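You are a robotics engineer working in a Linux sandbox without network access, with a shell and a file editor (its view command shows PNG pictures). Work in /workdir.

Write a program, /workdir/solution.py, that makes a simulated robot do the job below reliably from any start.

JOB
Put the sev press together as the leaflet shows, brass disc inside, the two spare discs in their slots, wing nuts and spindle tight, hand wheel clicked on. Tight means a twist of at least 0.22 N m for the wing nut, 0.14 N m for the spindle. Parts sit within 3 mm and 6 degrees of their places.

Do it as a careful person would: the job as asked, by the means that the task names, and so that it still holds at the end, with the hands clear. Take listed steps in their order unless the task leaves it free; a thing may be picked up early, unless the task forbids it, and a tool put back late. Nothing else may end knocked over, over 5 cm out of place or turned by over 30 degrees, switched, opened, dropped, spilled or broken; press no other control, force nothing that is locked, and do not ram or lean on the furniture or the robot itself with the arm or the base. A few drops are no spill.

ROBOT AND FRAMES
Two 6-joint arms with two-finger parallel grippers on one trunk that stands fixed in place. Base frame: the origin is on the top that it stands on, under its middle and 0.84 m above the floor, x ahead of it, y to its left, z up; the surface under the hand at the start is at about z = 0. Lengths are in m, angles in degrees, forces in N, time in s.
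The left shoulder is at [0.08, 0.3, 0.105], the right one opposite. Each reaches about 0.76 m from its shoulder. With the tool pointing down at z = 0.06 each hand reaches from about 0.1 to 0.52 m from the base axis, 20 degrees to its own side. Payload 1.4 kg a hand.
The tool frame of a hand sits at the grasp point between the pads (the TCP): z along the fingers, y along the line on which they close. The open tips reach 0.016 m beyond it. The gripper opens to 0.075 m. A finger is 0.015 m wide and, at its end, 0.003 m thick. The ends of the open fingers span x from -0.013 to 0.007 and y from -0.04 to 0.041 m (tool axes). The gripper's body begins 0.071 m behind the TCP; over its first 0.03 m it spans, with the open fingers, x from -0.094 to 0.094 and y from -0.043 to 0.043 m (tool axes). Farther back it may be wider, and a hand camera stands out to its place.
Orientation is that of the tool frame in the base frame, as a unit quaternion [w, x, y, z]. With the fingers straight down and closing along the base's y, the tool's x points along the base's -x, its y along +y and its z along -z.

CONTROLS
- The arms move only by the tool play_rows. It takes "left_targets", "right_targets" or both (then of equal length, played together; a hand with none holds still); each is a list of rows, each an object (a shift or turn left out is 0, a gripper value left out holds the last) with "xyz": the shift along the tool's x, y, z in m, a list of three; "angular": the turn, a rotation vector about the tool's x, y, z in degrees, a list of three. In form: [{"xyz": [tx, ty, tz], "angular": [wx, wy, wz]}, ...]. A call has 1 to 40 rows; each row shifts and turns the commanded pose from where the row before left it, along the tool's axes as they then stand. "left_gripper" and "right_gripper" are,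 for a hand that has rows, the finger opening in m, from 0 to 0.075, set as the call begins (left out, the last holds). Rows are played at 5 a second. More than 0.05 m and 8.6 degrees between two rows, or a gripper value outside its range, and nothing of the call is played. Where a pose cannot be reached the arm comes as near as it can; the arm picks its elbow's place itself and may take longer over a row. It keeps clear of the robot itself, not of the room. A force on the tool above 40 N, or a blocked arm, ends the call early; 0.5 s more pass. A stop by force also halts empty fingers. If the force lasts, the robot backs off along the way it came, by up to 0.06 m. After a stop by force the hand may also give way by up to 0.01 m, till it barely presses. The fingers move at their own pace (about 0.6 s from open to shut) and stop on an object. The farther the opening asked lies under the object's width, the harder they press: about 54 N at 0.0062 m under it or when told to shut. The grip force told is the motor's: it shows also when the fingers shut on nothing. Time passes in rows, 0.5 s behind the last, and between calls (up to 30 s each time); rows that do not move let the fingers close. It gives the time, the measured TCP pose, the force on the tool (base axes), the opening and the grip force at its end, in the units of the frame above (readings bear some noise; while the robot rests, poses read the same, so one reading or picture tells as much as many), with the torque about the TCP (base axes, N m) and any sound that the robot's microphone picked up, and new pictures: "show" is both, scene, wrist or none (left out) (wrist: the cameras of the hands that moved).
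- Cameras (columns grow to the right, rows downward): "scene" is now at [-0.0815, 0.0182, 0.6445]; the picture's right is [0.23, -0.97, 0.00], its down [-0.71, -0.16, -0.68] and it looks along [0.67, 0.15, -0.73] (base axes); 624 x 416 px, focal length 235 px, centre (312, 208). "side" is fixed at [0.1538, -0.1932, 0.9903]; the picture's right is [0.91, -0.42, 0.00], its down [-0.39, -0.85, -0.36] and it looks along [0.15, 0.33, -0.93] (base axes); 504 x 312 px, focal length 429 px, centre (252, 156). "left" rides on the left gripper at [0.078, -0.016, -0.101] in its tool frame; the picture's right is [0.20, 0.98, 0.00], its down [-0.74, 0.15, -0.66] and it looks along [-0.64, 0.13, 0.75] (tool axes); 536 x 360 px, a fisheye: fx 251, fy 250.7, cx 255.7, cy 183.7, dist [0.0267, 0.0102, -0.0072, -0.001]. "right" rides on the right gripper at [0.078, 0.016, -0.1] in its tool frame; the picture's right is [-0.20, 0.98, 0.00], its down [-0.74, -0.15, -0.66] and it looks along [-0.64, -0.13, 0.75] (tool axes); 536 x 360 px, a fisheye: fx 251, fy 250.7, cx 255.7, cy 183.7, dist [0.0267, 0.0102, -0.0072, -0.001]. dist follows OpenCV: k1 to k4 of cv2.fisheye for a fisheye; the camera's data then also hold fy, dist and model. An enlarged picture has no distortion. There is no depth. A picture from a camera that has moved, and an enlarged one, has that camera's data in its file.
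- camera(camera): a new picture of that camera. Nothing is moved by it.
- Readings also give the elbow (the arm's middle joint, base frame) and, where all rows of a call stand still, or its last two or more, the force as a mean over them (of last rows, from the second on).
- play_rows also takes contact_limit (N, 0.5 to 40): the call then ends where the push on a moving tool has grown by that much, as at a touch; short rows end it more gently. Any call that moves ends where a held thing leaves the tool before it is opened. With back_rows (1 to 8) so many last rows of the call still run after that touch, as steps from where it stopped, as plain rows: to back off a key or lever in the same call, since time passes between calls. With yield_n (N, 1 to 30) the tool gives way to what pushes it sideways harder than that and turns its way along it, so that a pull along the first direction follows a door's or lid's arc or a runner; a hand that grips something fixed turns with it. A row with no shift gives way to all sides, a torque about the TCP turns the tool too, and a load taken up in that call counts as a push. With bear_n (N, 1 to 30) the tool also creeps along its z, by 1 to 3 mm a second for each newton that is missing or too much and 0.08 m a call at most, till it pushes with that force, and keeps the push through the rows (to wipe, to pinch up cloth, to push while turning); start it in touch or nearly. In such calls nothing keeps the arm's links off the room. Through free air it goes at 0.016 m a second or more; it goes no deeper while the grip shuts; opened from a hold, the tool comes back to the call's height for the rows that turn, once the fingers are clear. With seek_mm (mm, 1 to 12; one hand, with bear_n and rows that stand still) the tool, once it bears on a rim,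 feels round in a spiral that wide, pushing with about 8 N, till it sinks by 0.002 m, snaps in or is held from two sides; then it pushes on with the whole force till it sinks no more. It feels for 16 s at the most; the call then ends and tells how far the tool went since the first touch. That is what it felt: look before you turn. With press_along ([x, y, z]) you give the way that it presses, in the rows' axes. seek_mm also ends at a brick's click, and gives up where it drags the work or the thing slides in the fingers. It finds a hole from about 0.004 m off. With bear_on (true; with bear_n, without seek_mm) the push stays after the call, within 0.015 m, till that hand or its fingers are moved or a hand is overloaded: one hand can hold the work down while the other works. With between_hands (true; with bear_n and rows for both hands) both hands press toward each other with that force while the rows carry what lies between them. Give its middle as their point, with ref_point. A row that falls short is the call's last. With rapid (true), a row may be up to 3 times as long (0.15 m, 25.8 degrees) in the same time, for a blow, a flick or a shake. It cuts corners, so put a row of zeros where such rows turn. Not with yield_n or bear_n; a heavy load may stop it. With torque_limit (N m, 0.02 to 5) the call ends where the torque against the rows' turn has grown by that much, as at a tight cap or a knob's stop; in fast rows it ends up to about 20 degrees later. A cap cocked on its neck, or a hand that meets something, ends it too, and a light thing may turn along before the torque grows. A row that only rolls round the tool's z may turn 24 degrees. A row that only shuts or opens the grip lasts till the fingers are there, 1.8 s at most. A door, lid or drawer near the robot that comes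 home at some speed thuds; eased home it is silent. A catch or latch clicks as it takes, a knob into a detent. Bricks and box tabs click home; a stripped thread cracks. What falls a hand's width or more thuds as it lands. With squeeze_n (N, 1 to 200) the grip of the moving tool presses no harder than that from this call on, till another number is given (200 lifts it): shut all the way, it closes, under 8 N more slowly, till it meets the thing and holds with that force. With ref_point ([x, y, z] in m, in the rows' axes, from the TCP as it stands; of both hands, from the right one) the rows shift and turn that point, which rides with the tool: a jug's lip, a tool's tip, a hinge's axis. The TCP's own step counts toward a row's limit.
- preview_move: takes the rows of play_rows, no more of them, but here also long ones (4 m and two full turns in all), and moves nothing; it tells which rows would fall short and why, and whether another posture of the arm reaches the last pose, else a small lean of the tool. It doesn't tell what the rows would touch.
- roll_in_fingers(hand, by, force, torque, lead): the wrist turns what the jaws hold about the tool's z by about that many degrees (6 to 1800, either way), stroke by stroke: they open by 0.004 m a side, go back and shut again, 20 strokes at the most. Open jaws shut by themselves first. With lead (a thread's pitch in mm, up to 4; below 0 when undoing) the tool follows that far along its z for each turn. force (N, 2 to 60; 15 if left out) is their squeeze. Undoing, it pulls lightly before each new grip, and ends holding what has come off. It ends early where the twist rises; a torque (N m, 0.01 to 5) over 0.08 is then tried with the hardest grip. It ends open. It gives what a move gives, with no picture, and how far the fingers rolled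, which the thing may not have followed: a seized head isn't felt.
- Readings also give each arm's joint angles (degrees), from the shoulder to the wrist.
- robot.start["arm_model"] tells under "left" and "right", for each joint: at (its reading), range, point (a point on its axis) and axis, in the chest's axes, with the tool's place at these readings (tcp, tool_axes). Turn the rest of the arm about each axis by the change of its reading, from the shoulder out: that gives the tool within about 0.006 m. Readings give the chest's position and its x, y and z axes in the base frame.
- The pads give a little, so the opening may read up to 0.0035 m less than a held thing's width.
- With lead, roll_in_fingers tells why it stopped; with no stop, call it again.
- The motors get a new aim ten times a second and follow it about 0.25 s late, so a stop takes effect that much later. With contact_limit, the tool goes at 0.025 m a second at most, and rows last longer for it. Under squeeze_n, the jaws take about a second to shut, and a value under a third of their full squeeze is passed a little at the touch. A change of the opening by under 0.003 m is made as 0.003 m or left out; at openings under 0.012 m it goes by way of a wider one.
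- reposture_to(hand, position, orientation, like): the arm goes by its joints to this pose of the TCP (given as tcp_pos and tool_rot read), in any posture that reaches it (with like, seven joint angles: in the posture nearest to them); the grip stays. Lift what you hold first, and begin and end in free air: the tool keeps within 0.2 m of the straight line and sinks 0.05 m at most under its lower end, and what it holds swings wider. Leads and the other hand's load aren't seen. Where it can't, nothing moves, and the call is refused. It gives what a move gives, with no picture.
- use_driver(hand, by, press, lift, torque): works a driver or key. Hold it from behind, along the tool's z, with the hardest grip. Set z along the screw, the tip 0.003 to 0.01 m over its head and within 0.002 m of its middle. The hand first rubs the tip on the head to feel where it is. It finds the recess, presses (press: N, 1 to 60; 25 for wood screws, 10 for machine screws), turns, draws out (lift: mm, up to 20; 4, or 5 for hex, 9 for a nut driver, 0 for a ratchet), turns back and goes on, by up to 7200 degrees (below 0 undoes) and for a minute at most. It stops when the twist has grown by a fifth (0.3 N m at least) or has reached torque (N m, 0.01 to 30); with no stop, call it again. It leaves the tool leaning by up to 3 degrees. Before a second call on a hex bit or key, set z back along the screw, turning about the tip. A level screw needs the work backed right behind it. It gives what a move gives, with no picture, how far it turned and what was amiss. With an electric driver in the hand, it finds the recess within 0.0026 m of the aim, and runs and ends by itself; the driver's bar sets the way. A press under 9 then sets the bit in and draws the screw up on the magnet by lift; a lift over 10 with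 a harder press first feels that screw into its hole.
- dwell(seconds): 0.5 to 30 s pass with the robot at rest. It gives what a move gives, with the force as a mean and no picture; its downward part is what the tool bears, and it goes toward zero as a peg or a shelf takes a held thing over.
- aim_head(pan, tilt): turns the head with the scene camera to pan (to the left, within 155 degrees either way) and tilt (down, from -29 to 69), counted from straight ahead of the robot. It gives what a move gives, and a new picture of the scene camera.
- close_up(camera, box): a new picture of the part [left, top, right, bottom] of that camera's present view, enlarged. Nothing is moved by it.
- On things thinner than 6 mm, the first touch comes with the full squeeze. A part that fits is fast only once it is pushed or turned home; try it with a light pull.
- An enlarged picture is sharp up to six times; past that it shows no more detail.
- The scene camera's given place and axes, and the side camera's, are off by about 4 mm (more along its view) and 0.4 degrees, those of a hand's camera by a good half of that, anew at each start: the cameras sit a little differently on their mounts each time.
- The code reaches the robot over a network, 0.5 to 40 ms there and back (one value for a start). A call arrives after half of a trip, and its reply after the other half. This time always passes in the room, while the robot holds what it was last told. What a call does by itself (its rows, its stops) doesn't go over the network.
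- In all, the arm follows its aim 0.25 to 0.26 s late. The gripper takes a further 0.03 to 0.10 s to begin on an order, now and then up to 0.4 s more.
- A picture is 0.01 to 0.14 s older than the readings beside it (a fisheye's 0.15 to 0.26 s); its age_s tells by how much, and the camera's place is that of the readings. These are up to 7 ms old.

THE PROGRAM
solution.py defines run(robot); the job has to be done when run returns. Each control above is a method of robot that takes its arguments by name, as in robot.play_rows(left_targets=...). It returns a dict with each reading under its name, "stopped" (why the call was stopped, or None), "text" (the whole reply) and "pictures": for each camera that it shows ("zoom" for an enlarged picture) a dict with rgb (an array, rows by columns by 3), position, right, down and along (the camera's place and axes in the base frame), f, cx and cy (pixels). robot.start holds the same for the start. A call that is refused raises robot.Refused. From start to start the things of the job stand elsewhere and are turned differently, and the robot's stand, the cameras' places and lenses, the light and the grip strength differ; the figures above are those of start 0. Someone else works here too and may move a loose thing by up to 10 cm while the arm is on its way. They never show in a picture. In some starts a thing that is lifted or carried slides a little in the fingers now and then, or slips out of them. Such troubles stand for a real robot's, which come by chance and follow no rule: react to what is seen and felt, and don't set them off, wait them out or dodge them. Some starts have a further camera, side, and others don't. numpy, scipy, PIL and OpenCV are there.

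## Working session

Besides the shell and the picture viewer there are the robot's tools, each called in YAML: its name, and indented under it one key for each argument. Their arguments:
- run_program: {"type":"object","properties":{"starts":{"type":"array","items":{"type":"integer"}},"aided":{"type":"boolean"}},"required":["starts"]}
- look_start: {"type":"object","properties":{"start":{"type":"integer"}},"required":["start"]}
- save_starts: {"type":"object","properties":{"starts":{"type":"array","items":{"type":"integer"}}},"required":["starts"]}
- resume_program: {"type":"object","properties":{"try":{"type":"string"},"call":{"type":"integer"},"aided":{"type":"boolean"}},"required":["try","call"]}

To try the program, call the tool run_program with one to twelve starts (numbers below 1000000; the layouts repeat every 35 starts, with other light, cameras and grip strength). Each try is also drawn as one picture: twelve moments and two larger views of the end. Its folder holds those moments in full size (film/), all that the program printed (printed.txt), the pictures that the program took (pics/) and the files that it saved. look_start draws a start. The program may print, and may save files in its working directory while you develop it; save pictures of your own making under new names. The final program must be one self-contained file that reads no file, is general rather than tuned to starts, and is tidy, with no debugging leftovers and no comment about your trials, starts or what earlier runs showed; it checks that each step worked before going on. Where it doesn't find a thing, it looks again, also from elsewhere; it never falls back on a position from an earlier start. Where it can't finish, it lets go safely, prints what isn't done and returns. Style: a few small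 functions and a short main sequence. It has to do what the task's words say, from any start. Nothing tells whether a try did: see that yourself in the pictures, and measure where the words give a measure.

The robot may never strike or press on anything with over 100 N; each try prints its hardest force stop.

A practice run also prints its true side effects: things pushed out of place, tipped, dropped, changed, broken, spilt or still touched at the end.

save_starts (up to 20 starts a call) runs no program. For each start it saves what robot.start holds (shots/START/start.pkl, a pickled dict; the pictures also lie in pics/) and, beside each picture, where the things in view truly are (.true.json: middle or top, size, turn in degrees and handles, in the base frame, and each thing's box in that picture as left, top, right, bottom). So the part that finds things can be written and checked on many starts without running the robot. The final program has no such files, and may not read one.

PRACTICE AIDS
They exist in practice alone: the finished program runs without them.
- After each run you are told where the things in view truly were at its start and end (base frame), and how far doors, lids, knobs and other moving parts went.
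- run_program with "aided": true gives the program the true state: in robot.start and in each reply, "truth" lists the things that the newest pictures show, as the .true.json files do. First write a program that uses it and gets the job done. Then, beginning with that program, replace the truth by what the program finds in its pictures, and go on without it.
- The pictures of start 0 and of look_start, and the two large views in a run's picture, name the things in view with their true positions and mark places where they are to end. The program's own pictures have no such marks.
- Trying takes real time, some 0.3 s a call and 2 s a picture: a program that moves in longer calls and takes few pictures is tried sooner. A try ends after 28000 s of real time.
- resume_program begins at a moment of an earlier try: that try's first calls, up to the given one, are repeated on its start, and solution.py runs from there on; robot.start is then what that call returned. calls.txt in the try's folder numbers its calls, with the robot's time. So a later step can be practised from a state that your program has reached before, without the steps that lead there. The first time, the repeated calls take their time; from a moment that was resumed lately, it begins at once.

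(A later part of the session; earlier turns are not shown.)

```bash
cd /workdir && cat hand.py
```

```text
from core import *

# ----------------------------------------------------------------- the kit

DOWN = np.diag([-1.0, 1, -1, 1])
CAMERA_BODY = [Solid(circle(19, 88, -18, 8), -131, -93), Solid(rect(-15, 88, -20, 6), -142, -112)]
MOTOR_ROOM = np.array([(0, 84, -45), (0, 50, -45), (0, 50, -45)])
MAT_TOP = 8
GIVE = 2.5
MAT = [Solid(rect(-166, 155, -111, 338), 0, MAT_TOP - GIVE)]
FLOUR_BOWL = [Solid(rect(-200, 400, -500, -150), 0, 90)]
STANDS = ([Solid(rect(x - half, x + half, y + side - 4, y + side + 4), 0, 17)
           for x, y, half, gap in ((37, 235, 29, 14), (37, 305, 23, 14), (115, 235, 25, 40), (115, 5, 25, 40))
           for side in (-gap, gap)]
          + [Solid(rect(14, 70, y - 7, y + 7), 0, 23) for y in (135, 175)]
          + [Solid(circle(radius, -35, y), 0, top) for y, radius, top in ((185, 12, 37), (245, 7, 22), (300, 7, 22))])
LEAFLET = [Solid(rect(185 + height / 4, 600, -60, 400), 0, height + 40) for height in range(0, 200, 40)]

# Each part's shape and its holder on the mat, where it is looked for first.
HOLDERS = {
    'bowl': ('bowl', -120, 295, 8), 'star disc': ('disc', 42, 135, 8), 'ribbon disc': ('disc', 42, 175, 8),
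    'first spacer': ('spacer', -35, 245, 8), 'second spacer': ('spacer', -35, 300, 8),
    'cradle': ('cradle', 115, 235, 16), 'brass disc': ('brass disc', 37, 305, 16), 'ring': ('ring', 37, 235, 16),
    'barrel': ('barrel', -120, 195, 8), 'piston': ('piston', -127, 118, 8), 'bridge': ('bridge', 115, 5, 16),
    'first nut': ('nut', -127, -25, 8), 'second nut': ('nut', -127, -75, 8),
    'spindle': ('spindle', -35, 185, 9), 'wheel': ('wheel', -127, 42, 8)}
STANDING, PUSHED, MOVED = (0.5, 0.5, 0.1, 0.1, 0.1, 0.3), (0.25, 0.25, 0, 0, 0, 0.2), (2, 2, 0.1, 0.1, 0.1, 3)
SLID, LOOSE = np.array([1.5, 0.4, 1.5, 1.5, 3, 3]), np.array([3, 3, 3, 8, 8, 8])
PRESENT, FAIR, SURE, CLEAR = 0.33, 0.42, 0.5, 0.7
REACHES = (5, 4, 3, 2.5, 2, 1.5, 1.5)


def floor_at(name, pose):
    """The height at which a thing stands at this place: in its holder, on the mat or beside it."""
    floor = MAT_TOP if (MAT[0].planes @ (*pose[:2, 3], 1, 1) < 0).all() else 0
    if name == 'base':
        return floor - MAT_TOP
    return HOLDERS[name][3] if norm(pose[:2, 3] - HOLDERS[name][1:3]) < 12 else floor


def tool_pose(point, yaw, lean, tilt=0):
    """The tool at a point, turned by yaw, with its fingers swung forward by lean and to the left by tilt."""
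    return frame(point, (0, 0, yaw)) @ frame(turn=(tilt, 0, 0)) @ frame(turn=(0, -lean, 0)) @ DOWN


def above(pose, height):
    """The tool drawn up from a grip, in the plane of its pads."""
    up = np.array([0, 0, 1]) - pose[2, 1] * pose[:3, 1]
    return frame(height * up / norm(up)) @ pose


def cloud(shape, gap=5):
    """Points all over the surface of a shape."""
    points = []
    for solid in shape:
        ticks = [np.linspace(a, b, 2 + int((b - a) / gap)) for a, b in zip(solid.corners.min(0), solid.corners.max(0))]
        grid = np.stack(np.meshgrid(*ticks), -1).reshape(-1, 3)
        depth, *holes = ((grid @ planes[:, :3].T + planes[:, 3]).max(1) for planes in (solid.planes, *solid.holes))
        points += [grid[(depth < 0.5) & (depth > -gap) & (np.min([-depth, *holes], 0) > -0.5)], solid.corners]
    return np.concatenate(points)


class Obstacles:
    """A map of heights over the mat, with a margin round everything, against which poses of the hand are checked."""

    def __init__(self, scene, width, margin, without=()):
        self.kinematics, self.offsets, self.to_mat = scene.kinematics, scene.offsets, inv(scene.pose('mat'))
        carried = [name for name in scene.shape if scene.parent[name] == 'tool' and name != 'fingers']
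        self.points = np.concatenate([cloud(gripper_shape(width) + gripper_shape(max(width - 15, 0)) + CAMERA_BODY)]
                                     + [apply(scene.local[name], cloud(scene.shape[name])) for name in carried])
        self.heights = np.full((700, 700), -GIVE, np.float32)
        self.draw(apply(self.to_mat @ scene.pose(name), solid.corners) for name in scene.shape
                  if name not in ('fingers', 'mat', *carried, *without) for solid in scene.shape[name])
        disc = cv2.getStructuringElement(cv2.MORPH_ELLIPSE, (margin // 2 * 2 + 1,) * 2)
        self.heights = cv2.dilate(self.heights, disc) + margin * (self.heights > 0).astype(np.float32)
        self.draw(solid.corners for solid in MAT + FLOUR_BOWL + LEAFLET + STANDS * ('stands' not in without))
        self.draw([apply(self.to_mat, at_height(rect(-500, 1500, scene.wall - margin / 2, 1500), 900))])

    def draw(self, things):
        for corners in things:
            layer = np.full_like(self.heights, -GIVE)
            outline = cv2.convexHull(np.rint(corners[:, 1::-1] / 2 + 300).astype(np.int32))
            cv2.fillConvexPoly(layer, outline, float(corners[:, 2].max()))
            self.heights = np.maximum(self.heights, layer)

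    def clear(self, points):
        points = apply(self.to_mat, points)
        cells = np.rint(points[:, :2] / 2 + 300).astype(int).clip(0, 699)
        return (points[:, 2] > self.heights[cells[:, 0], cells[:, 1]]).all()

    def clear_for(self, pose):
        return self.clear(apply(pose, self.points))

    def reached(self, poses):
        """Whether the arm reaches all the poses, with its joints clear."""
        angles = None
        for pose in poses:
            angles = self.kinematics.inverse(pose, angles)
            if angles is None:
                return False
            low, high = self.kinematics.range.T + self.offsets
            motors = self.kinematics.motors(angles)
            if ((angles < low + 1.5).any() or (angles > high - 1.5).any() or not self.clear(motors + MOTOR_ROOM)
                    or norm(apply(pose, CAMERA_BODY[0].centre) - self.kinematics.points[1]) < 80):
                return False
        return True

    def allows(self, poses):
        return all(map(self.clear_for, poses)) and self.reached(poses)


def detour(pose, chance):
    """A random pose above and behind a pose, partly turned toward an easy posture of the arm."""
    point = pose[:3, 3] + (chance.uniform(-80, 10), chance.uniform(-40, 20), 0)
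    point[2] = chance.uniform(point[2], max(point[2], 270))
    easy = tool_pose(point, np.degrees(np.arctan2(point[1] - 300, point[0] - 60)), 35)
    return frame(point - pose[:3, 3]) @ pose @ frame(turn=turn_of(inv(pose) @ easy) * min(1, chance.uniform(0, 1.3)))


def chained(stops, step):
    return [pose for a, b in zip(stops, stops[1:]) if apart(a, b) > 0.01 for pose in between(a, b, step)]


def route(scene, width, goal):
    """A short, free way from the tool's pose to the goal, as a list of stops. Only its ends may be tight."""
    start, chance = scene.pose('tool'), np.random.default_rng(0)
    ways = [[start, raised(start, a), raised(goal, b), goal] for a in (0, 40, 80, 120) for b in (0, 40, 80, 120)]
    ways += [[start, detour(start, chance), detour(goal, chance), goal] for _ in range(300)]
    ways.sort(key=lambda stops: sum(map(apart, stops, stops[1:])))
    for margin, end_margin in ((20, 5), (12, 3), (6, 0)):
        wide, tight = Obstacles(scene, width, margin), Obstacles(scene, width, end_margin)
        for stops in ways:
            poses = chained(stops, 12)
            ends = [min(apart(pose, start), apart(pose, goal)) for pose in poses]
            if (all((wide if end > 70 else tight).clear_for(pose) for pose, end in zip(poses, ends) if end > 15)
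                    and wide.reached([pose for pose, end in zip(poses, ends) if end > 15])):
                return stops[1:]
    raise Trouble('no free way')


class Hand:
    """The left arm with its camera. Poses are true poses in the room, as the scene knows them."""

    def __init__(self, robot):
        self.robot, self.held, self.grip, self.seat, self.heard = robot, None, None, None, ''
        self.lost, self.before = set(), {}
        self.scene = Scene(Kinematics(robot.start), ['mat', 'base', *HOLDERS])
        self.note(robot.start)
        mount = inv(self.reading) @ Picture(robot.start['pictures']['left']).pose
        self.scene.put('camera', 'tool', mount, (1.3, 1.3, 2.5, 0.25, 0.25, 0.25))

    def note(self, reply):
        """Takes in new readings; what was learnt about the old posture fades with the way moved."""
        scene = self.scene
        self.reply, self.reading, self.width = reply, read_pose(reply), reply['left_grip_width'] * 1000
        self.aim, self.heard = self.reading, self.heard + str(reply.get('heard', ''))
        angles = scene.kinematics.inverse(self.reading, scene.angles)
        kept, slot = np.exp(-np.abs(angles - scene.angles).max() / 20), scene.slots['tool']
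        scene.angles, scene.shape['fingers'] = angles, gripper_shape(self.width)
        scene.local['tool'] = frame(scene.local['tool'][:3, 3] * kept, turn_of(scene.local['tool']) * kept)
        scene.cov[slot] *= kept
        scene.cov[:, slot] *= kept
        scene.doubt('tool', np.array([0.5, 0.5, 0.5, 0.3, 0.3, 0.3]) * np.sqrt(1 - kept ** 2))

    @property
    def pose(self):
        return self.scene.pose('tool')

    @property
    def shot(self):
        """The last picture, and the camera's pose over the mat."""
        return self.seen[0], inv(self.scene.pose('mat')) @ self.scene.pose('camera')

    def as_read(self, pose):
        """What the readings will tell when the tool truly is at this pose."""
        scene = self.scene
        angles = scene.kinematics.inverse(pose @ inv(scene.local['tool']), scene.angles)
        if angles is None:
            raise Trouble('out of reach')
        return scene.kinematics.forward(angles - scene.offsets)[0]

    def play(self, poses, width=None, rest=0, touching=False, wait=0, **options):
        """One row to each pose, between rows of waiting and of rest. Returns why it stopped early, or None.

        The arm is soft: in touch, its aim stays beyond where it has got to. A touch may shift the base.
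        """
        read = [self.aim] + [self.as_read(pose) for pose in poses]
        read[1:] = [pose for a, b in zip(read, read[1:]) for pose in between(a, b, 48, 8.5)]
        steps = [inv(a) @ b for a, b in zip(read, read[1:])]
        rows = [{'xyz': list(step[:3, 3] / 1000), 'angular': list(turn_of(step))} for step in steps]
        rows = [{}] * wait + rows + [{}] * rest
        if touching:
            self.scene.doubt('base', PUSHED)
        if width is not None:
            options['left_gripper'] = float(np.clip(width, 0, 75)) / 1000
        for first in range(0, len(rows), 40):
            self.note(self.robot.play_rows(left_targets=rows[first:first + 40], **options))
            self.check_hold()
            if self.reply['stopped'] or 'out of reach' in self.reply['text']:
                return self.reply['stopped'] or 'out of reach'
        if touching:
            self.aim = read[-1]

    def check_hold(self):
        if self.held and (self.width < 0.5 * self.grip.width or 'left the tool' in str(self.reply['stopped'])):
            self.lose(self.held)
            raise Slip('it has slipped from the fingers')

    def lose(self, name):
        """A lost part counts as standing below where it was last, till it is found."""
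        last = inv(self.scene.pose('mat')) @ self.scene.pose(name)
        self.scene.put(name, 'mat', frame((*last[:2, 3], floor_at(name, last)), (0, 0, yaw_of(last))), MOVED)
        self.held = None
        self.lost.add(name)

    def move(self, *stops, step=30, **options):
        return self.play(chained([self.pose @ inv(self.reading) @ self.aim, *stops], step), **options)

    def approach(self, goal, points, within=0.6, slack=1.0, tries=7):
        """Comes down on the goal in shrinking steps, steering the points (tool axes) to their places there."""
        middle = np.mean(points, 0)
        for _ in range(tries):
            miss = apply(goal, points) - apply(self.pose, points)
            step, turn = miss.mean(0), turn_of(inv(self.pose) @ goal)
            if norm(miss[:, :2], axis=1).max() < within and -slack < step[2] < 1 and norm(turn) < 1.2:
                return True
            step *= (0.9, 0.9, 0.6 * (step[2] < 0 or step[2] > 1))
            steer = 0.9 if norm(turn) > 0.6 or len(points) > 1 else 0
            self.move(frame(step) @ self.pose @ frame(middle, steer * turn) @ frame(-middle))
        return False

    def travel(self, goal, width=None):
        stopped = self.move(*route(self.scene, max(self.width, width or 0), goal), width=width, rest=1)
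        if stopped and (stopped != 'out of reach' or apart(self.pose, goal) > 20):
            raise Trouble(stopped)

    def pictures(self, *spots):
        """The hand camera's picture, and an enlarged one round each (point, radius)."""
        taken = [Picture(self.robot.camera(camera='left')['pictures']['left'])]
        for point, radius in spots:
            seen = apply(inv(self.scene.pose('camera')), point)
            half = np.clip(radius * taken[0].focal / norm(seen), 40, 150)
            centre = taken[0].project(seen).clip(half, taken[0].size - half)
            box = np.r_[centre - half, centre + half].astype(int).tolist()
            taken.append(Picture(self.robot.close_up(camera='left', box=box)['pictures']['zoom']))
        return taken

    def look(self, *spots, reaches=REACHES):
        """Takes pictures and brings the scene up to date. Returns how well each body fits."""
        scene, self.seen = self.scene, self.pictures(*spots)
        names = [name for name in scene.shape if name != 'fingers']
        if self.held:
            self.follow_held()
        moves = scene.chain('camera')[1][3:]
        unsure = np.sqrt(np.linalg.eigvalsh(moves @ scene.cov @ moves.T).max())
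        if unsure > 0.8:
            scene.aim_camera(self.seen[0], names, min(3 * unsure, 8))
            reaches = (8, 6, *reaches)
        self.fits = scene.update(self.seen, names, reaches)
        return self.fits

    def trial(self, name, pose, sigma, axes=np.eye(4)):
        """How well a guess at a body's pose on its parent can be fitted to the last pictures, and the fitted pose."""
        scene = deepcopy(self.scene)
        scene.put(name, scene.parent[name], pose, sigma, axes)
        return scene.update(self.seen, [name], REACHES).get(name, 0), scene.local[name]

    def choose(self, name, poses, sigma):
        """Of several guesses at a body's pose on its parent, keeps the one that fits best."""
        self.fits[name], pose = max((self.trial(name, pose, sigma) for pose in poses), key=lambda tried: tried[0])
        self.scene.put(name, self.scene.parent[name], pose, sigma)

    def follow_held(self):
        """Where the held part fits poorly, tries whether it has moved in the fingers."""
        scene, name, axes, play = self.scene, self.held, self.grip.axes, self.grip.play
        usual = deepcopy(scene).update(self.seen, [name], REACHES).get(name, 0)
        if usual < CLEAR:
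            guesses = [scene.local[name], *best_of(scene.slides(self.seen[0], name, axes, play[5] == 1), 8, 9)]
            tried = [self.trial(name, pose, SLID * play, axes) for pose in guesses]
            fit, pose = max(tried, key=lambda item: item[0] - 0.003 * apart(item[1], guesses[0]))
            if fit > max(usual + 0.1, SURE):
                scene.put(name, 'tool', pose, SLID * play / 2, axes)


def find_kit(hand):
    """Finds the mat and the base with the head camera, turning the head if they don't show."""
    scene, data = hand.scene, hand.robot.start['pictures']['scene']
    for pan in (15, 35, -5, None):
        picture = Picture(data)
        score, pose = max(search(picture, picture.pose, SHAPES['base'][:1] + SHAPES['mat'], frame((360, 120, 0)), 200,
                                 range(-21, 22, 3), 4), key=lambda fit: fit[0])
        if score > 0.45:
            break
        if pan is None:
            raise Trouble('the press base is not in sight')
        data = hand.robot.aim_head(pan=pan, tilt=50)['pictures']['scene']
    scene.put('mat', None, pose, (10, 10, 0.5, 0.1, 0.1, 1.5))
    scene.put('base', 'mat', np.eye(4), STANDING)
    scene.shape.update(mat=SHAPES['mat'], base=SHAPES['base'])
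    scene.wall = apply(pose, SHAPES['mat'][0].corners)[:, 1].max()
    for name, (kind, *place) in HOLDERS.items():
        scene.put(name, 'mat', frame(place), STANDING)
        scene.shape[name] = SHAPES[kind]


def gauge_camera(hand):
    """Learns how the camera sits on the hand from the outline of the open fingers."""
    scene = hand.scene
    shapes, scene.shape = scene.shape, {'fingers': finger_outline(hand.width)}
    scene.update(hand.pictures((apply(hand.pose, (0, 0, 5)), 60)), ['fingers'], (10, 8, 6, 4, 3, 2, 1.5, 1.5))
    scene.shape = shapes


def find_wall(hand):
    """The side wall runs along x beyond the mat. Where its foot doesn't show, it counts as touching the mat."""
    scene, picture = hand.scene, hand.seen[0]
    view, corners = inv(scene.pose('camera')), apply(scene.pose('mat'), SHAPES['mat'][0].corners)
    along, across = np.arange(-60, 200, 2) + corners[:, 0].min(), np.arange(6, 90) + corners[:, 1].max()
    lines = apply(view, np.stack([*np.meshgrid(along, across), np.zeros((len(across), len(along)))], -1))
    scores = picture.agreement(lines, picture.normals(lines[30], np.tile(view[:3, 0], (len(along), 1))))
    scene.wall = across[scores.argmax()] - 2 if scores.max() > 0.4 else across[0]


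VIEWS = [tool_pose((-100, 140, 180), -20, 10), tool_pose((-70, 240, 165), 0, 3), tool_pose((-90, 10, 150), -65, 8)]


def view_from(hand, view, width=None):
    hand.travel(hand.scene.pose('mat') @ view, width)
    return hand.look()


def survey(hand):
    """Looks over the kit from several sides, which also gauges the arm."""
    hand.look()
    view_from(hand, VIEWS[1])
    find_wall(hand)
    view_from(hand, VIEWS[0])
    view_from(hand, VIEWS[2])
```

```bash
cd /workdir && cat skills.py
```

```text
from hand import *

# --------------------------------------------------------- finding and taking


class Grip:
    """How a part is taken: a point of the part goes to a spot of the pads, as seen at the part's seat.

    It fits again after a turn of the part by period. Play tells along and about which axes the part can move in it.
    """

    def __init__(self, point, yaw, lean, width, spot=(0, 8), tilt=0, squeeze=30, period=10, play=(1, 1, 1, 1, 1, 1)):
        self.point, self.width, self.squeeze, self.period = np.array(point, float), width, squeeze, period
        self.spot, self.play = np.array([spot[0], 0, spot[1]], float), np.array(play)
        self.axes = frame(point, (0, 0, yaw))
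        self.tool = tool_pose(point, yaw, lean, tilt) @ frame(-self.spot)


BY_ITS_FACES = (1, 0.3, 1, 0.1, 1, 0.1)
GRIPS = {
    'bowl': Grip((-30, 8, 19), -105, 0, 4, spot=(-3, 8), tilt=15),
    'disc': Grip((0, 0, 40), 0, 0, 3, period=180, play=BY_ITS_FACES),
    'spacer': Grip((0, 0, 43), -30, 38, 19.7, spot=(0, 9)),
    'cradle': Grip((-19.8, -19.8, 12.5), -45, 31, 3.4, spot=(2.3, 11.3), squeeze=45, period=180),
    'brass disc': Grip((0, 0, 1.5), -90, 37, 51, spot=(2, 11), squeeze=20),
    'ring': Grip((0, 23.5, 2), 0, 17, 4, spot=(1, 11), squeeze=15, period=90),
    'barrel': Grip((0, 0, 58), -40, 18, 51),
    'piston': Grip((0, 0, 47), -40, 26, 14, spot=(0, 10)),
    'bridge': Grip((0, 0, 14), -62, 27, 25.8, spot=(2, 13), period=180),
    'nut': Grip((0, 0, 7), 0, 28, 14.4, spot=(2, 13), period=180),
    'spindle': Grip((0, 0, 39), -10, 30, 26.7, spot=(0, 9), period=30),
    'wheel': Grip((0, 0, 16), -35, 30, 45, spot=(0, 9), period=45),
}
# For parts that have fallen over or lie awkwardly.
LEANS = (20, 35, 50, 60, 70, 80, 90, 105, 5, -15, -30, -45, -60, -75, -90, 120, -110, 135, -130)
SPARE_GRIPS = {
    'bowl': [Grip((-30, 8, 19), -105, lean, 4, spot=(-1, 9), tilt=15) for lean in (0, 15, -15, 30)],
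    'disc': [Grip((0, 0, 40), 0, lean, 3, play=BY_ITS_FACES) for lean in (0, 20, -20)]
    + [Grip((0, 0, 25.5), 90, lean, 51, spot=(-3.5, 12.5), squeeze=20) for lean in (55, 60, 50, 66)],
    'spacer': [Grip((0, 0, z), 0, lean, 19.7, spot=(0, 10)) for z in (40, 28) for lean in LEANS],
    'cradle': [Grip((-19.8, side * 19.8, 12.5), side * 45, lean, 3.4, spot=(2.3, 11.3), squeeze=45, period=180)
               for side in (-1, 1) for lean in (31, 20, 40)],
    'brass disc': [Grip((0, 0, 1.5), -90, lean, 51, spot=(5.3, 13), squeeze=20) for lean in (25, 37, 15, 0)],
    'ring': [Grip((0, 23.5, 2), 0, lean, 4, spot=(4, 12.5), squeeze=15) for lean in (17, 25, 0)],
    'barrel': [Grip((0, 0, 52), 0, lean, 51) for lean in LEANS],
    'piston': [Grip((0, 0, 47), 0, lean, 14, spot=(0, 10)) for lean in LEANS],
    'bridge': [Grip((0, 0, 14), yaw, lean, 25.8, spot=(2, 13), period=180) for yaw in range(-90, 91, 20) for lean in LEANS[:2]],
    'nut': [Grip((0, 0, 7), 0, lean, 14.4, spot=(2, 13), period=180) for lean in LEANS]
    + [Grip((0, 0, 14), 90, lean, 34.4, spot=(0, 11.5), period=180) for lean in LEANS],
    'spindle': [Grip((0, 0, 39), 0, lean, 26.7, spot=(0, 9), period=30) for lean in LEANS],
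    'wheel': [Grip((0, 0, 16), 0, lean, 45, spot=(0, 9), period=45) for lean in LEANS],
}
TWO_SIDED, LONG, FLAT = ('disc', 'spacer', 'brass disc', 'ring', 'barrel'), ('cradle', 'bridge'), ('brass disc', 'ring')


def kind_of(name):
    return HOLDERS[name][0]


def grip_of(name):
    return GRIPS[kind_of(name)]


def middle_of(kind):
    """The axes at a part's middle, with z along its own axis."""
    heights = np.concatenate([solid.corners[:, 2] for solid in SHAPES[kind]])
    return raised(UPRIGHT if kind == 'disc' else np.eye(4), (heights.min() + heights.max()) / 2)


def likenesses(kind, period):
    """The turns that leave a part looking the same."""
    return [middle_of(kind) @ frame(turn=(flip, 0, 0)) @ spin(turn) @ inv(middle_of(kind))
            for flip in ((0, 180) if kind in TWO_SIDED else (0,)) for turn in range(0, 360, period)]


def spot_on(scene, name):
    """The middle and the radius of an enlarged picture of a body."""
    corners = np.concatenate([solid.corners for solid in scene.shape[name]])
    centre = (corners.min(0) + corners.max(0)) / 2
    return apply(scene.pose(name), centre), norm(corners - centre, axis=1).max() + 12


def standing_guesses(hand, name, yaws):
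    """The likeliest places, round its last one, where a missed thing may stand."""
    scene, was = hand.scene, hand.scene.local[name]
    taken = [scene.local[other][:2, 3] for other in HOLDERS
             if other != name and scene.parent[other] == 'mat' and hand.fits.get(other, 0) > PRESENT]
    floors = {floor_at(name, frame(place)) for place in ((0, 0, 0), (999, 0, 0), HOLDERS.get(name, (0,) * 4)[1:])}
    centres = [frame((*was[:2, 3], floor), (0, 0, yaw_of(was))) for floor in floors]
    return best_of([(score, pose) for centre in centres for score, pose in search(*hand.shot, scene.shape[name], centre, 110, yaws)
                    if abs(floor_at(name, pose) - pose[2, 3]) < 1 and all(norm(pose[:2, 3] - place) > 15 for place in taken)], 4)


def yaws_of(scene, name):
    period = grip_of(name).period if name in HOLDERS else 60
    return np.arange(-period / 2, period / 2, max(3, 300 / spot_on(scene, name)[1])) if period > 45 else (0,)


def fit_at(hand, name, pose, sigma):
    hand.scene.put(name, 'mat', pose, sigma)
    return hand.look(spot_on(hand.scene, name)).get(name, 0)


def find_standing(hand, name):
    """Looks for a missed thing in enlarged pictures: in its old place, shifted, and also turned. Whether it is found."""
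    scene, was = hand.scene, hand.scene.local[name]
    if fit_at(hand, name, was, STANDING) > PRESENT:
        return True
    for yaws in ((0,), yaws_of(scene, name)):
        tried = [(fit_at(hand, name, pose, MOVED), scene.local[name]) for pose in standing_guesses(hand, name, yaws)]
        fit, pose = max(tried, key=lambda item: item[0], default=(0, was))
        scene.put(name, 'mat', pose if fit > SURE else was, STANDING)
        if fit > SURE:
            return True
    return False


def attitudes(kind):
    """Poses of a part that cover the ways in which it may lie, with its middle over the origin."""
    corners = np.concatenate([solid.corners for solid in SHAPES[kind]])
    step = np.clip(800 / norm(np.ptp(corners, axis=0)), 10, 20)
    rolls = range(-42, 43, 6) if kind in LONG else range(0, 180, 20) if kind == 'nut' else [0]
    for tilt in np.arange(0, 35 if kind in LONG else 95 if kind in TWO_SIDED else 130, step):
        for way, roll in product(np.linspace(0, 360, 1 + int(360 * np.sin(np.radians(tilt)) / step), endpoint=False), rolls):
            pose = spin(way) @ frame(turn=(0, tilt, 0)) @ spin(roll - way) @ inv(middle_of(kind))
            yield raised(pose, -apply(pose, corners)[:, 2].min())


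def fallen_guesses(hand, name):
    """The likeliest poses of a lost part, on the mat or up on the press, where the view has changed since it was seen."""
    scene, found = hand.scene, []
    fingers = scene.shape['fingers'], inv(scene.local['camera'])
    vacated = scene.shape[name], inv(hand.shot[1]) @ frame(HOLDERS[name][1:])
    changes = Changes(*hand.shot, *hand.before[name], [fingers, vacated])
    surface, poses = cloud(scene.shape[name], 3), list(attitudes(kind_of(name)))
    for ray, level in product(changes.spots(scene.local[name][:3, 3], 4), (MAT_TOP, 22, 50, 78, 105, 130, 155)):
        x, y, _ = changes.on_level(ray, level + 12)
        if level == MAT_TOP or abs(x) < 70 and abs(y) < 90:
            found += [changes.match(scene.shape[name], surface, frame((x, y, level)) @ pose) for pose in poses]
    return best_of([fit for fit in found if fit[0] > 15], 16)


def weigh(name, pose, shots):
    """Fits a guess to the pictures from several views. Returns how much edge bears it out, its fit and its pose."""
    for loose in (1, 0.4):
        sigma, middle, cov, counts, fits = loose * LOOSE, middle_of(kind_of(name)), None, [], []
        for scene, pictures in shots:
            scene, slot = deepcopy(scene), scene.slots[name]
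            scene.put(name, 'mat', pose, sigma, middle)
            scene.cov[slot, slot] = scene.cov[slot, slot] if cov is None else cov
            fits.append(scene.update(pictures, [name], REACHES).get(name, 0))
            counts.append(len(scene.visible_edges(pictures[0], [name], 2).get(name, [()])[0]))
            pose, cov = scene.local[name], scene.cov[slot, slot] + 0.1 * np.eye(6)
    return np.dot(counts, np.subtract(fits, 0.35)), np.dot(counts, fits) / (sum(counts) + 10), pose


def sighted(name, pose, shots):
    """Fits a guess to the first view, and moves it along the line of sight to where the other views bear it out best."""
    pose = weigh(name, pose, shots[:1])[2]
    views = [inv(scene.pose('camera')) @ scene.pose('mat') for scene, _ in shots]
    ray = (inv(views[0]) - pose @ middle_of(kind_of(name)))[:3, 3]
    shifts, scores = np.outer(np.arange(-21, 28), ray / norm(ray)), np.zeros(49)
    for view, (scene, (picture, *_)) in zip(views[1:], shots[1:]):
        points, normals = own_edges(picture, scene.shape[name], view @ pose)
        if len(points):
            scores += picture.agreement(points + (shifts @ view[:3, :3].T)[:, None], normals)
    return frame(shifts[scores.argmax()]) @ pose


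def settled(name, pose):
    """A measured pose, put right where it is close to resting upright or on the ground."""
    kind = kind_of(name)
    for same in likenesses(kind, 360):
        if (pose @ same)[2, 2] > 0.995 and abs((pose @ same)[2, 3] - floor_at(name, pose)) < 3:
            return frame((*(pose @ same)[:2, 3], floor_at(name, pose)), (0, 0, yaw_of(pose @ same)))
    gap = apply(pose, cloud(SHAPES[kind]))[:, 2].min() - floor_at(name, pose)
    return raised(pose, -gap) if gap < 2 else pose


def views_of(scene, name):
    """Views that show all places where a part may be. The piston's seat shows only from right above."""
    return VIEWS + [scene.local['base'] @ SEATS[name].at(SEATS[name].clear) @ grip_of(name).tool] * (name == 'piston')


def find_lost(hand, name):
    """Looks for a lost part from all views: in its holder, in its seat, standing elsewhere or fallen over."""
    scene, shots, fallen = hand.scene, [], []
    poses = [frame(HOLDERS[name][1:]), scene.local['base'] @ SEATS[name].at(SEATS[name].pose[2, 3] + 4 * (kind_of(name) in THREADS))]
    for view in views_of(scene, name):
        view_from(hand, view, 20)
        poses += standing_guesses(hand, name, yaws_of(scene, name))[:2]
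        if view is VIEWS[0] and name in hand.before:
            fallen = fallen_guesses(hand, name)
        places = [scene.pose('mat') @ frame((pose @ middle_of(kind_of(name)))[:3, 3]) for pose in fallen + poses]
        spots = [(place[:3, 3], spot_on(scene, name)[1] + 15) for place in best_of([(0, place) for place in places], 5)]
        shots.append((deepcopy(scene), hand.pictures(*spots)))
    poses += fallen + [sighted(name, pose, shots) for pose in fallen]
    _, fit, pose = max((weigh(name, pose, shots) for pose in poses), key=lambda result: result[0])
    if fit < SURE:
        raise Trouble(f'the {name} is not in sight')
    scene.put(name, 'mat', settled(name, pose), LOOSE / 4, middle_of(kind_of(name)))
    hand.lost.discard(name)


def locate(hand, name):
    """Makes sure from above where the base and the loose parts stand; for this part, also from other sides."""
    scene = hand.scene
    scene.doubt('mat', (0.2, 0.2, 0, 0, 0, 0.05))
    scene.doubt('base', PUSHED)
    for view in VIEWS:
        fits = view_from(hand, view, 20)
        loose = [thing for thing in HOLDERS if scene.parent[thing] == 'mat' and thing not in hand.lost]
        if view is VIEWS[0]:
            hand.before.update({thing: hand.shot for thing in loose if fits.get(thing, 0) > PRESENT and in_holder(scene, thing)})
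        missed = [thing for thing in ('base', *loose) if fits.get(thing, thing != name) < PRESENT and not find_standing(hand, thing)]
        if name not in missed and 'base' not in missed:
            break
    if 'base' in missed:
        raise Trouble('the base is not in sight')
    if name in missed:
        hand.lose(name)
    if name in hand.lost:
        find_lost(hand, name)


def in_holder(scene, name):
    return bool(norm(scene.local[name][:3, 3] - HOLDERS[name][1:]) < 5)


def seat_for(scene, name, grip):
    """The part's seat, turned and with its release raised so that the hand has room with this grip, or None."""
    seat, kind = copy(SEATS[name]), kind_of(name)
    turns = range(0, 360, 360 if kind in FLAT else 180 if kind in LONG or kind == 'disc' else 15)
    poses = sorted((seat.pose @ spin(turn) for turn in turns), key=lambda pose: abs(yaw_of(pose @ grip.axes) + 35))
    maps = [Obstacles(scene, grip.width + 15, margin, without=[name]) for margin in (4, 0)]
    for seat.release, obstacles, seat.pose in product([seat.release, *np.arange(seat.release + 20, seat.entry - 25, 20)], maps, poses):
        if obstacles.allows([scene.pose('base') @ seat.at(z) @ grip.tool for z in (seat.release, seat.entry, seat.clear)]):
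            return seat
    return None


def free_grips(scene, name, grips):
    """Those of the grips that the hand can take, the roomiest first, each with the turn of the part at which it fits."""
    part, grips, without = scene.pose(name), list(grips), [name] + ['stands'] * in_holder(scene, name)
    for margin in (14, 9, 5, 2, 0):
        maps = {width: Obstacles(scene, min(width + 16, 75), margin, without) for width in {grip.width for grip in grips}}
        for grip in grips[:]:
            for same in sorted(likenesses(kind_of(name), grip.period), key=lambda same: norm(turn_of(part @ same @ grip.axes))):
                tool = part @ same @ grip.tool
                if abs(tool[2, 1]) < 0.8 and maps[grip.width].allows([above(tool, height) for height in (0, 20, 45)]):
                    grips.remove(grip)
                    yield grip, same
                    break


def choose_grip(scene, name):
    """A grip that serves both where the part is and at its seat, the usual one if possible: (grip, turn, seat) or None."""
    for grip, same in free_grips(scene, name, [grip_of(name)]):
        return grip, same, SEATS[name]
    for grip, same in free_grips(scene, name, SPARE_GRIPS[kind_of(name)]):
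        if seat := seat_for(scene, name, grip):
            return grip, same, seat
    return None


def see(hand, name):
    if hand.look(spot_on(hand.scene, name)).get(name, 0) < PRESENT:
        hand.lost.add(name)
        raise Trouble(f'the {name} is not where it was thought to be')


def grasp(hand, name, grip, same, seat=None):
    scene, opening, hand.seat = hand.scene, min(grip.width + 16, 75), seat
    scene.doubt(name, STANDING)
    hand.travel(above(scene.pose(name) @ same @ grip.tool, 45), opening)
    see(hand, name)
    hand.move(above(scene.pose(name) @ same @ grip.tool, 12), step=12, rest=1)
    see(hand, name)
    hand.approach(scene.pose(name) @ same @ grip.tool, [grip.spot], 0.7, 0.7)
< truncated lines 280-357 >
...: clear of all, where it starts in, where it is let go.

    A part that would tip in its seat is nudged against the wall toward which it leans.
    """

    def __init__(self, x, y, z, clear, entry, release, yaw=0, tilt=0, keys=((0, 0, 0),), nudge=(0, 0)):
        self.pose, self.clear, self.entry, self.release = frame((x, y, z), (0, 0, yaw)), clear, entry, release
        self.tilt, self.keys, self.nudge = frame(turn=(tilt, 0, 0)), np.array(keys, float), nudge

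    def at(self, height):
        return raised(self.pose, height - self.pose[2, 3]) @ self.tilt


HOLES = ((0, POST_Y, 0), (0, -POST_Y, 0))
# In the order of the leaflet.
SEATS = {
    'bowl': Seat(0, 0, 22, 45, 24, 22),
    'star disc': Seat(-49, 32, 22, 48, 35, 22, yaw=-90, tilt=1.5, nudge=(-4, 0)),
    'ribbon disc': Seat(-49, -32, 22, 48, 35, 22, yaw=-90, tilt=1.5, nudge=(-4, 0)),
    'first spacer': Seat(0, -POST_Y, 22, 186, 155, 44),
    'second spacer': Seat(0, POST_Y, 22, 186, 155, 44),
    'cradle': Seat(0, 0, 72, 186, 155, 73, keys=HOLES),
    'brass disc': Seat(0, 0, 77.6, 115, 99, 94.5, tilt=18),
    'ring': Seat(0, 0, 80.6, 111, 99, 92, tilt=15),
    'barrel': Seat(0, 0, 83.7, 105, 90.5, 83.7),
    'piston': Seat(0, 0, 80.6, 167, 153, 99),
    'bridge': Seat(0, 0, 155, 188, 176.5, 155, keys=HOLES),
    'first nut': Seat(0, POST_Y, 163.3, 190, 176, 169, yaw=10),
    'second nut': Seat(0, -POST_Y, 163.3, 190, 176, 169, yaw=-10),
    'spindle': Seat(0, 0, 143.5, 185, 173, 153.5),
    'wheel': Seat(0, 0, 191.3, 218, 204, 193),
}


def on_base(scene, name):
    return inv(scene.pose('base')) @ scene.pose(name)


def holding_at(hand, height, aside=(0, 0)):
    """The tool's pose that puts the held part in line with its seat, its foot at this height."""
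    scene = hand.scene
    return scene.pose('base') @ frame((*aside, 0)) @ hand.seat.at(height) @ inv(scene.local[hand.held])


def line_up(hand, name, height, within=0.5, aside=(0, 0)):
    hand.approach(holding_at(hand, height, aside), apply(hand.scene.local[name], hand.seat.keys), within)


def look_at_seat(hand, name, least_fit=0):
    """Looks at the held part and the rim of its seat. A part that has moved far in the fingers has to be taken anew."""
    scene, seat, spot = hand.scene, hand.seat, frame(hand.grip.spot)
    fits = hand.look(spot_on(scene, name), (apply(scene.pose('base') @ seat.at(seat.entry), seat.keys[0]), 30))
    moved = inv(scene.local[name] @ hand.grip.tool @ spot) @ spot
    if fits.get('base', 0) < PRESENT:
        raise Trouble('the base is not where it was thought to be')
    if fits.get(name, 0) < least_fit or norm(moved[:3, 3]) > 10 or norm(turn_of(moved)) > 15:
        raise Trouble('it has moved in the fingers')


def bring(hand, name):
    """Lifts the held part and carries it over its seat."""
    scene, seat = hand.scene, hand.seat
    hand.move(raised(hand.pose, 45), step=12)
    hand.travel(holding_at(hand, seat.clear))
    scene.doubt(name, hand.grip.play * (0.5, 0.2, 0.5, 0.3, 1, 0.5), hand.grip.axes)
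    look_at_seat(hand, name)
    line_up(hand, name, seat.clear - 4, 1.3)


def press_in(hand, name, direction):
    """Presses the lined-up part down; if it catches on the rim, slides it to and fro there. Whether it went in."""
    scene, seat, start = hand.scene, hand.seat, hand.pose
    side = apply(spin(direction), (5, 0, 0))
    sweep = [frame(k * side) @ raised(start, -6) for k in (0, -1, 1, 0)]
    for stops in ([], sweep):
        hand.move(*stops, raised(start, -12), step=2, touching=True, rest=1)
        if on_base(scene, name)[2, 3] < max(seat.entry - 4, (seat.entry + seat.release) / 2):
            return True
    return False


def lower(hand, name):
    """Lowers a part that has started in, a second time more firmly. Whether it has gone all the way."""
    seat = hand.seat
    for beyond, short in ((3, 3), (12, 6)):
        hand.move(holding_at(hand, seat.release - beyond, seat.nudge), step=8, touching=True, rest=1)
        if on_base(hand.scene, name)[2, 3] < seat.release + short:
            return True
    return False


def insert(hand, name):
    """Lines the held part up over the rim of its seat and lowers it in; if it catches, lifts it and tries again."""
    scene, seat = hand.scene, hand.seat
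    for count in range(10):
        hand.move(holding_at(hand, seat.entry + 8), step=6)
        look_at_seat(hand, name, FAIR)
        line_up(hand, name, seat.entry + 2, aside=apply(spin(137 * count), (0.5 * np.sqrt(count), 0, 0))[:2])
        if press_in(hand, name, yaw_of(scene.pose(name) @ hand.grip.axes) + 60 * count) and lower(hand, name):
            return
        scene.doubt(name, hand.grip.play * (0.2, 0.1, 0.2, 0.3, 0.7, 0.3), hand.grip.axes)
    raise Trouble(f'the {name} does not go in')


def dip(hand, name):
    """A flat part as wide as the cup goes in with its far edge first, up to the cup's wall."""
    scene, seat = hand.scene, hand.seat
    hand.move(holding_at(hand, seat.entry + 4), step=6)
    look_at_seat(hand, name, FAIR)
    line_up(hand, name, seat.release, aside=(0, 1))
    hand.move(frame((0, -3, 0)) @ hand.pose, touching=True, rest=1)


def at_seat(scene, name, slack=1):
    """Whether the scene has the part at its seat, within so many times the job's tolerances."""
    middle = middle_of(kind_of(name))
    off = inv(SEATS[name].pose @ middle) @ on_base(scene, name) @ middle
    return norm(off[:3, 3]) < 2.8 * slack and abs(off[2, 2]) > np.cos(np.radians(5.5 * slack))


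def seated(hand, name):
    """Looks whether the part sits in its seat. The edges of the flat parts show only faintly in the cup."""
    scene, pose, sigma = hand.scene, SEATS[name].pose, (1, 1, 0.5, 1.5, 1.5, 2)
    scene.put(name, 'base', pose, sigma)
    if hand.look(spot_on(scene, name)).get(name, 0) < SURE and kind_of(name) == 'disc':
        hand.choose(name, [pose @ frame(turn=(lean, 0, 0)) for lean in range(-12, 13, 4)], sigma)
    return hand.fits.get(name, 0) > (PRESENT if kind_of(name) in FLAT else SURE) and at_seat(scene, name)


def stir(hand):
    """Moves the barrel about in its cup, so that a piston that rests on the ring's lip slips off it."""
    scene, grip = hand.scene, GRIPS['barrel']
    start, goal = hand.pose, scene.pose('base') @ SEATS['barrel'].pose @ grip.tool
    hand.travel(raised(goal, 30), 67)
    hand.look(spot_on(scene, 'barrel'))
    goal = scene.pose('base') @ SEATS['barrel'].pose @ grip.tool
    hand.approach(goal, [grip.spot])
    hand.play([], width=0, rest=4, squeeze_n=grip.squeeze)
    hand.move(*[frame((x, y, 0)) @ goal for x, y in circle(4.5, corners=8)[[*range(8)] * 2]], goal, step=3, touching=True, rest=1)
    hand.play([], width=67, rest=2)
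    hand.move(raised(goal, 30), start, step=10, rest=1)


def check_seat(hand, name):
    """Looks at the part in its seat, in doubt also from other sides."""
    for stirs_left in reversed(range(4 if name == 'piston' else 1)):
        if seated(hand, name):
            return
        if stirs_left:
            stir(hand)
    for view in views_of(hand.scene, name):
        view_from(hand, view)
        if seated(hand, name):
            return
    hand.lose(name)
    raise Trouble(f'the {name} does not sit right')


def click_on(hand, name):
    """Presses the held part straight down, harder and harder, till it clicks."""
    scene, start, hand.heard = hand.scene, hand.pose, ''
    angles, point = scene.angles + scene.offsets, scene.pose(name)[:3, 3]
    hand.play([], width=0, rest=2, squeeze_n=55, touching=True)
    for force in range(8, 41, 4):
        aim = scene.kinematics.pressing(angles, point, force) @ scene.local['tool']
        if hand.move(aim, step=4, rest=1, touching=True) or 'snap' in hand.heard or hand.pose[2, 3] < start[2, 3] - 10:
            break
    hand.move(start, step=8, rest=1, touching=True)
    if 'snap' not in hand.heard:
        raise Trouble(f'the {name} does not click on')


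# ------------------------------------------------------------------ screwing

# Pitch, the turn after which a grip fits again, the opening that clears the part, and the torque to reach.
THREADS = {'nut': (1, 90, 46, 0.4), 'spindle': (1.5, 30, 40, 0.3)}
THREADED = (0.15, 0.15, 0.6, 0.3, 0.3, 5)


def tool_yaw(hand):
    return yaw_of(hand.pose @ spin(90)) - 90


def round_axis(scene, name, yaw, sink=0):
    """The tool's pose, at any yaw in the room, in the grip of a screw that stands in its thread."""
    grip = grip_of(name)
    return frame(scene.pose(name)[:3, 3] - (0, 0, sink), (0, 0, yaw - yaw_of(grip.axes))) @ grip.tool


def swing(hand, name, start, end, sink=0, **options):
    yaws = np.linspace(start, end, 1 + int(np.ceil(abs(end - start) / 8)))[1:]
    return hand.play([round_axis(hand.scene, name, yaw, sink) for yaw in yaws], **options)


def twist(hand, name, end, sink):
    """Grips the screw and turns it to the end of the stroke, in small steps where it resists. Whether it is tight."""
    torque = THREADS[kind_of(name)][3]
    stopped = swing(hand, name, tool_yaw(hand), end, sink, width=0, squeeze_n=45, wait=1, rest=1, touching=True,
                    torque_limit=0.6 * torque)
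    felt = [hand.reply['left_wrist_torque'][2]]
    if stopped or felt[0] > 0.5 * torque:
        for yaw in np.arange(tool_yaw(hand), end - 8, -4):
            if hand.width < 0.75 * grip_of(name).width:
                break
            swing(hand, name, yaw, yaw - 4, sink, rest=2, touching=True)
            felt.append(hand.reply['left_wrist_torque'][2])
            if min(felt[-2:]) > torque:
                return True
    return False


def in_thread(scene, name, height, yaw):
    pose = frame((*SEATS[name].pose[:2, 3], height), (0, 0, yaw - yaw_of(scene.pose('base'))))
    scene.put(name, 'base', pose, THREADED)


def follow_screw(hand, name):
    """Looks how far the screw has got; it may have lagged behind the fingers, or stand at another height."""
    expected, lags = hand.scene.local[name], range(0, grip_of(name).period, 10)
    hand.look(spot_on(hand.scene, name))
    for enough, rises in ((CLEAR, [0]), (SURE, range(-8, 9, 2))):
        if hand.fits.get(name, 0) < enough:
            hand.choose(name, [raised(expected, rise) @ spin(lag) for rise in rises for lag in lags], THREADED)
    if hand.fits.get(name, 0) < FAIR:
        hand.lose(name)
        raise Trouble(f'the {name} is not in its thread')


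def set_on(hand, name, latest):
    """Sets the open fingers round the screw, as far back in the stroke as its shape allows."""
    scene, grip = hand.scene, grip_of(name)
    follow_screw(hand, name)
    yaw = latest - (latest - yaw_of(scene.pose(name) @ grip.axes)) % THREADS[kind_of(name)][1]
    if abs(yaw - tool_yaw(hand)) > 5:
        swing(hand, name, tool_yaw(hand), yaw)
    hand.approach(round_axis(scene, name, tool_yaw(hand)), [grip.spot], 1.5, 1.5, 3)


def screw_down(hand, name):
    """Turns the screw down in strokes about the direction from the shoulder, where the wrist has most room."""
    scene, seat = hand.scene, SEATS[name]
    pitch, _, opening, _ = THREADS[kind_of(name)]
    x, y, _ = scene.pose(name)[:3, 3] - scene.kinematics.points[0]
    middle, gripped, hand.held = np.degrees(np.arctan2(y, x)), hand.held, None
    in_thread(scene, name, on_base(scene, name)[2, 3], yaw_of(scene.pose(name)))
    if not gripped:
        hand.travel(raised(round_axis(scene, name, middle + 44), 30), opening)
        follow_screw(hand, name)
        hand.move(round_axis(scene, name, middle + 44), step=10, rest=1)
        set_on(hand, name, middle + 57)
    for _ in range(60):
        start, height = tool_yaw(hand), on_base(scene, name)[2, 3]
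        tight = twist(hand, name, middle - 47, 2.5 if height > seat.release - 1 else 0.5)
        turn = tool_yaw(hand) - start
        in_thread(scene, name, height + pitch * turn / 360, yaw_of(scene.pose(name)) + turn)
        swing(hand, name, tool_yaw(hand), middle + 44, width=opening, wait=1, rest=1)
        set_on(hand, name, middle + 57)
        if tight and on_base(scene, name)[2, 3] < seat.pose[2, 3] + 2:
            hand.move(raised(hand.pose, 25), step=8)
            return
    raise Trouble(f'the {name} does not get tight')


# ------------------------------------------------------------------- the job

# These parts stay where they are once they are roughly in: screws start too high, the others can't be taken out again.
SLACK = {'nut': 4, 'spindle': 4, 'piston': 2, 'brass disc': 2, 'ring': 2, 'wheel': 2}


def deliver(hand, name):
    """Takes a part to its seat. Only a screw in its usual grip stays in the fingers."""
    take(hand, name)
    bring(hand, name)
    (dip if kind_of(name) in FLAT else insert)(hand, name)
    if name == 'wheel':
        click_on(hand, name)
    if kind_of(name) not in THREADS or hand.grip is not grip_of(name):
        release(hand, 'base')


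def mount(hand, name):
    locate(hand, name)
    if not at_seat(hand.scene, name, SLACK.get(kind_of(name), 1)) or name == 'wheel' and 'snap' not in hand.heard:
        deliver(hand, name)
    if kind_of(name) in THREADS:
        screw_down(hand, name)
    else:
        check_seat(hand, name)


def put_back(hand):
    """Draws the held part up out of its seat, if it is in there, and sets it down where it was taken."""
    seat, pose = hand.seat, on_base(hand.scene, hand.held)
    if seat and norm((pose - seat.pose)[:2, 3]) < 15 and pose[2, 3] < seat.clear:
        hand.move(raised(hand.pose, seat.clear - pose[2, 3]), step=8)
    set_down(hand, hand.taken_at)


def put_below(hand):
    """The last resort: lowers the held part onto whatever is under it."""
    lowest = apply(hand.scene.pose(hand.held), cloud(hand.scene.shape[hand.held]))[:, 2].min()
    hand.move(raised(hand.pose, -lowest), step=5, contact_limit=8)
    hand.lost.add(hand.held)
    release(hand, 'mat')


def back_off(hand):
    """Sets down what the hand holds, and lifts the hand."""
    for put in (put_back, put_below):
        with suppress(Trouble, hand.robot.Refused):
            if hand.held:
                put(hand)
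    with suppress(Trouble, hand.robot.Refused):
        if not Obstacles(hand.scene, hand.width, 14).clear_for(hand.pose):
            hand.move(raised(hand.pose, 40), step=10)


def persist(hand, name, tries=5):
    for left in reversed(range(tries)):
        try:
            return mount(hand, name)
        except (Trouble, hand.robot.Refused) as trouble:
            print(f'{name}: {trouble}')
            back_off(hand)
            if not left or hand.held:
                raise


def run(robot):
    hand, left = Hand(robot), list(SEATS)
    try:
        find_kit(hand)
        gauge_camera(hand)
        survey(hand)
        while left:
            persist(hand, left[0])
            left.pop(0)
        view_from(hand, VIEWS[0])
    except (Trouble, robot.Refused) as trouble:
        print(f'Stopped: {trouble}.')
    print('Not done: ' + ', '.join(left) if left else 'The press is put together.')
```

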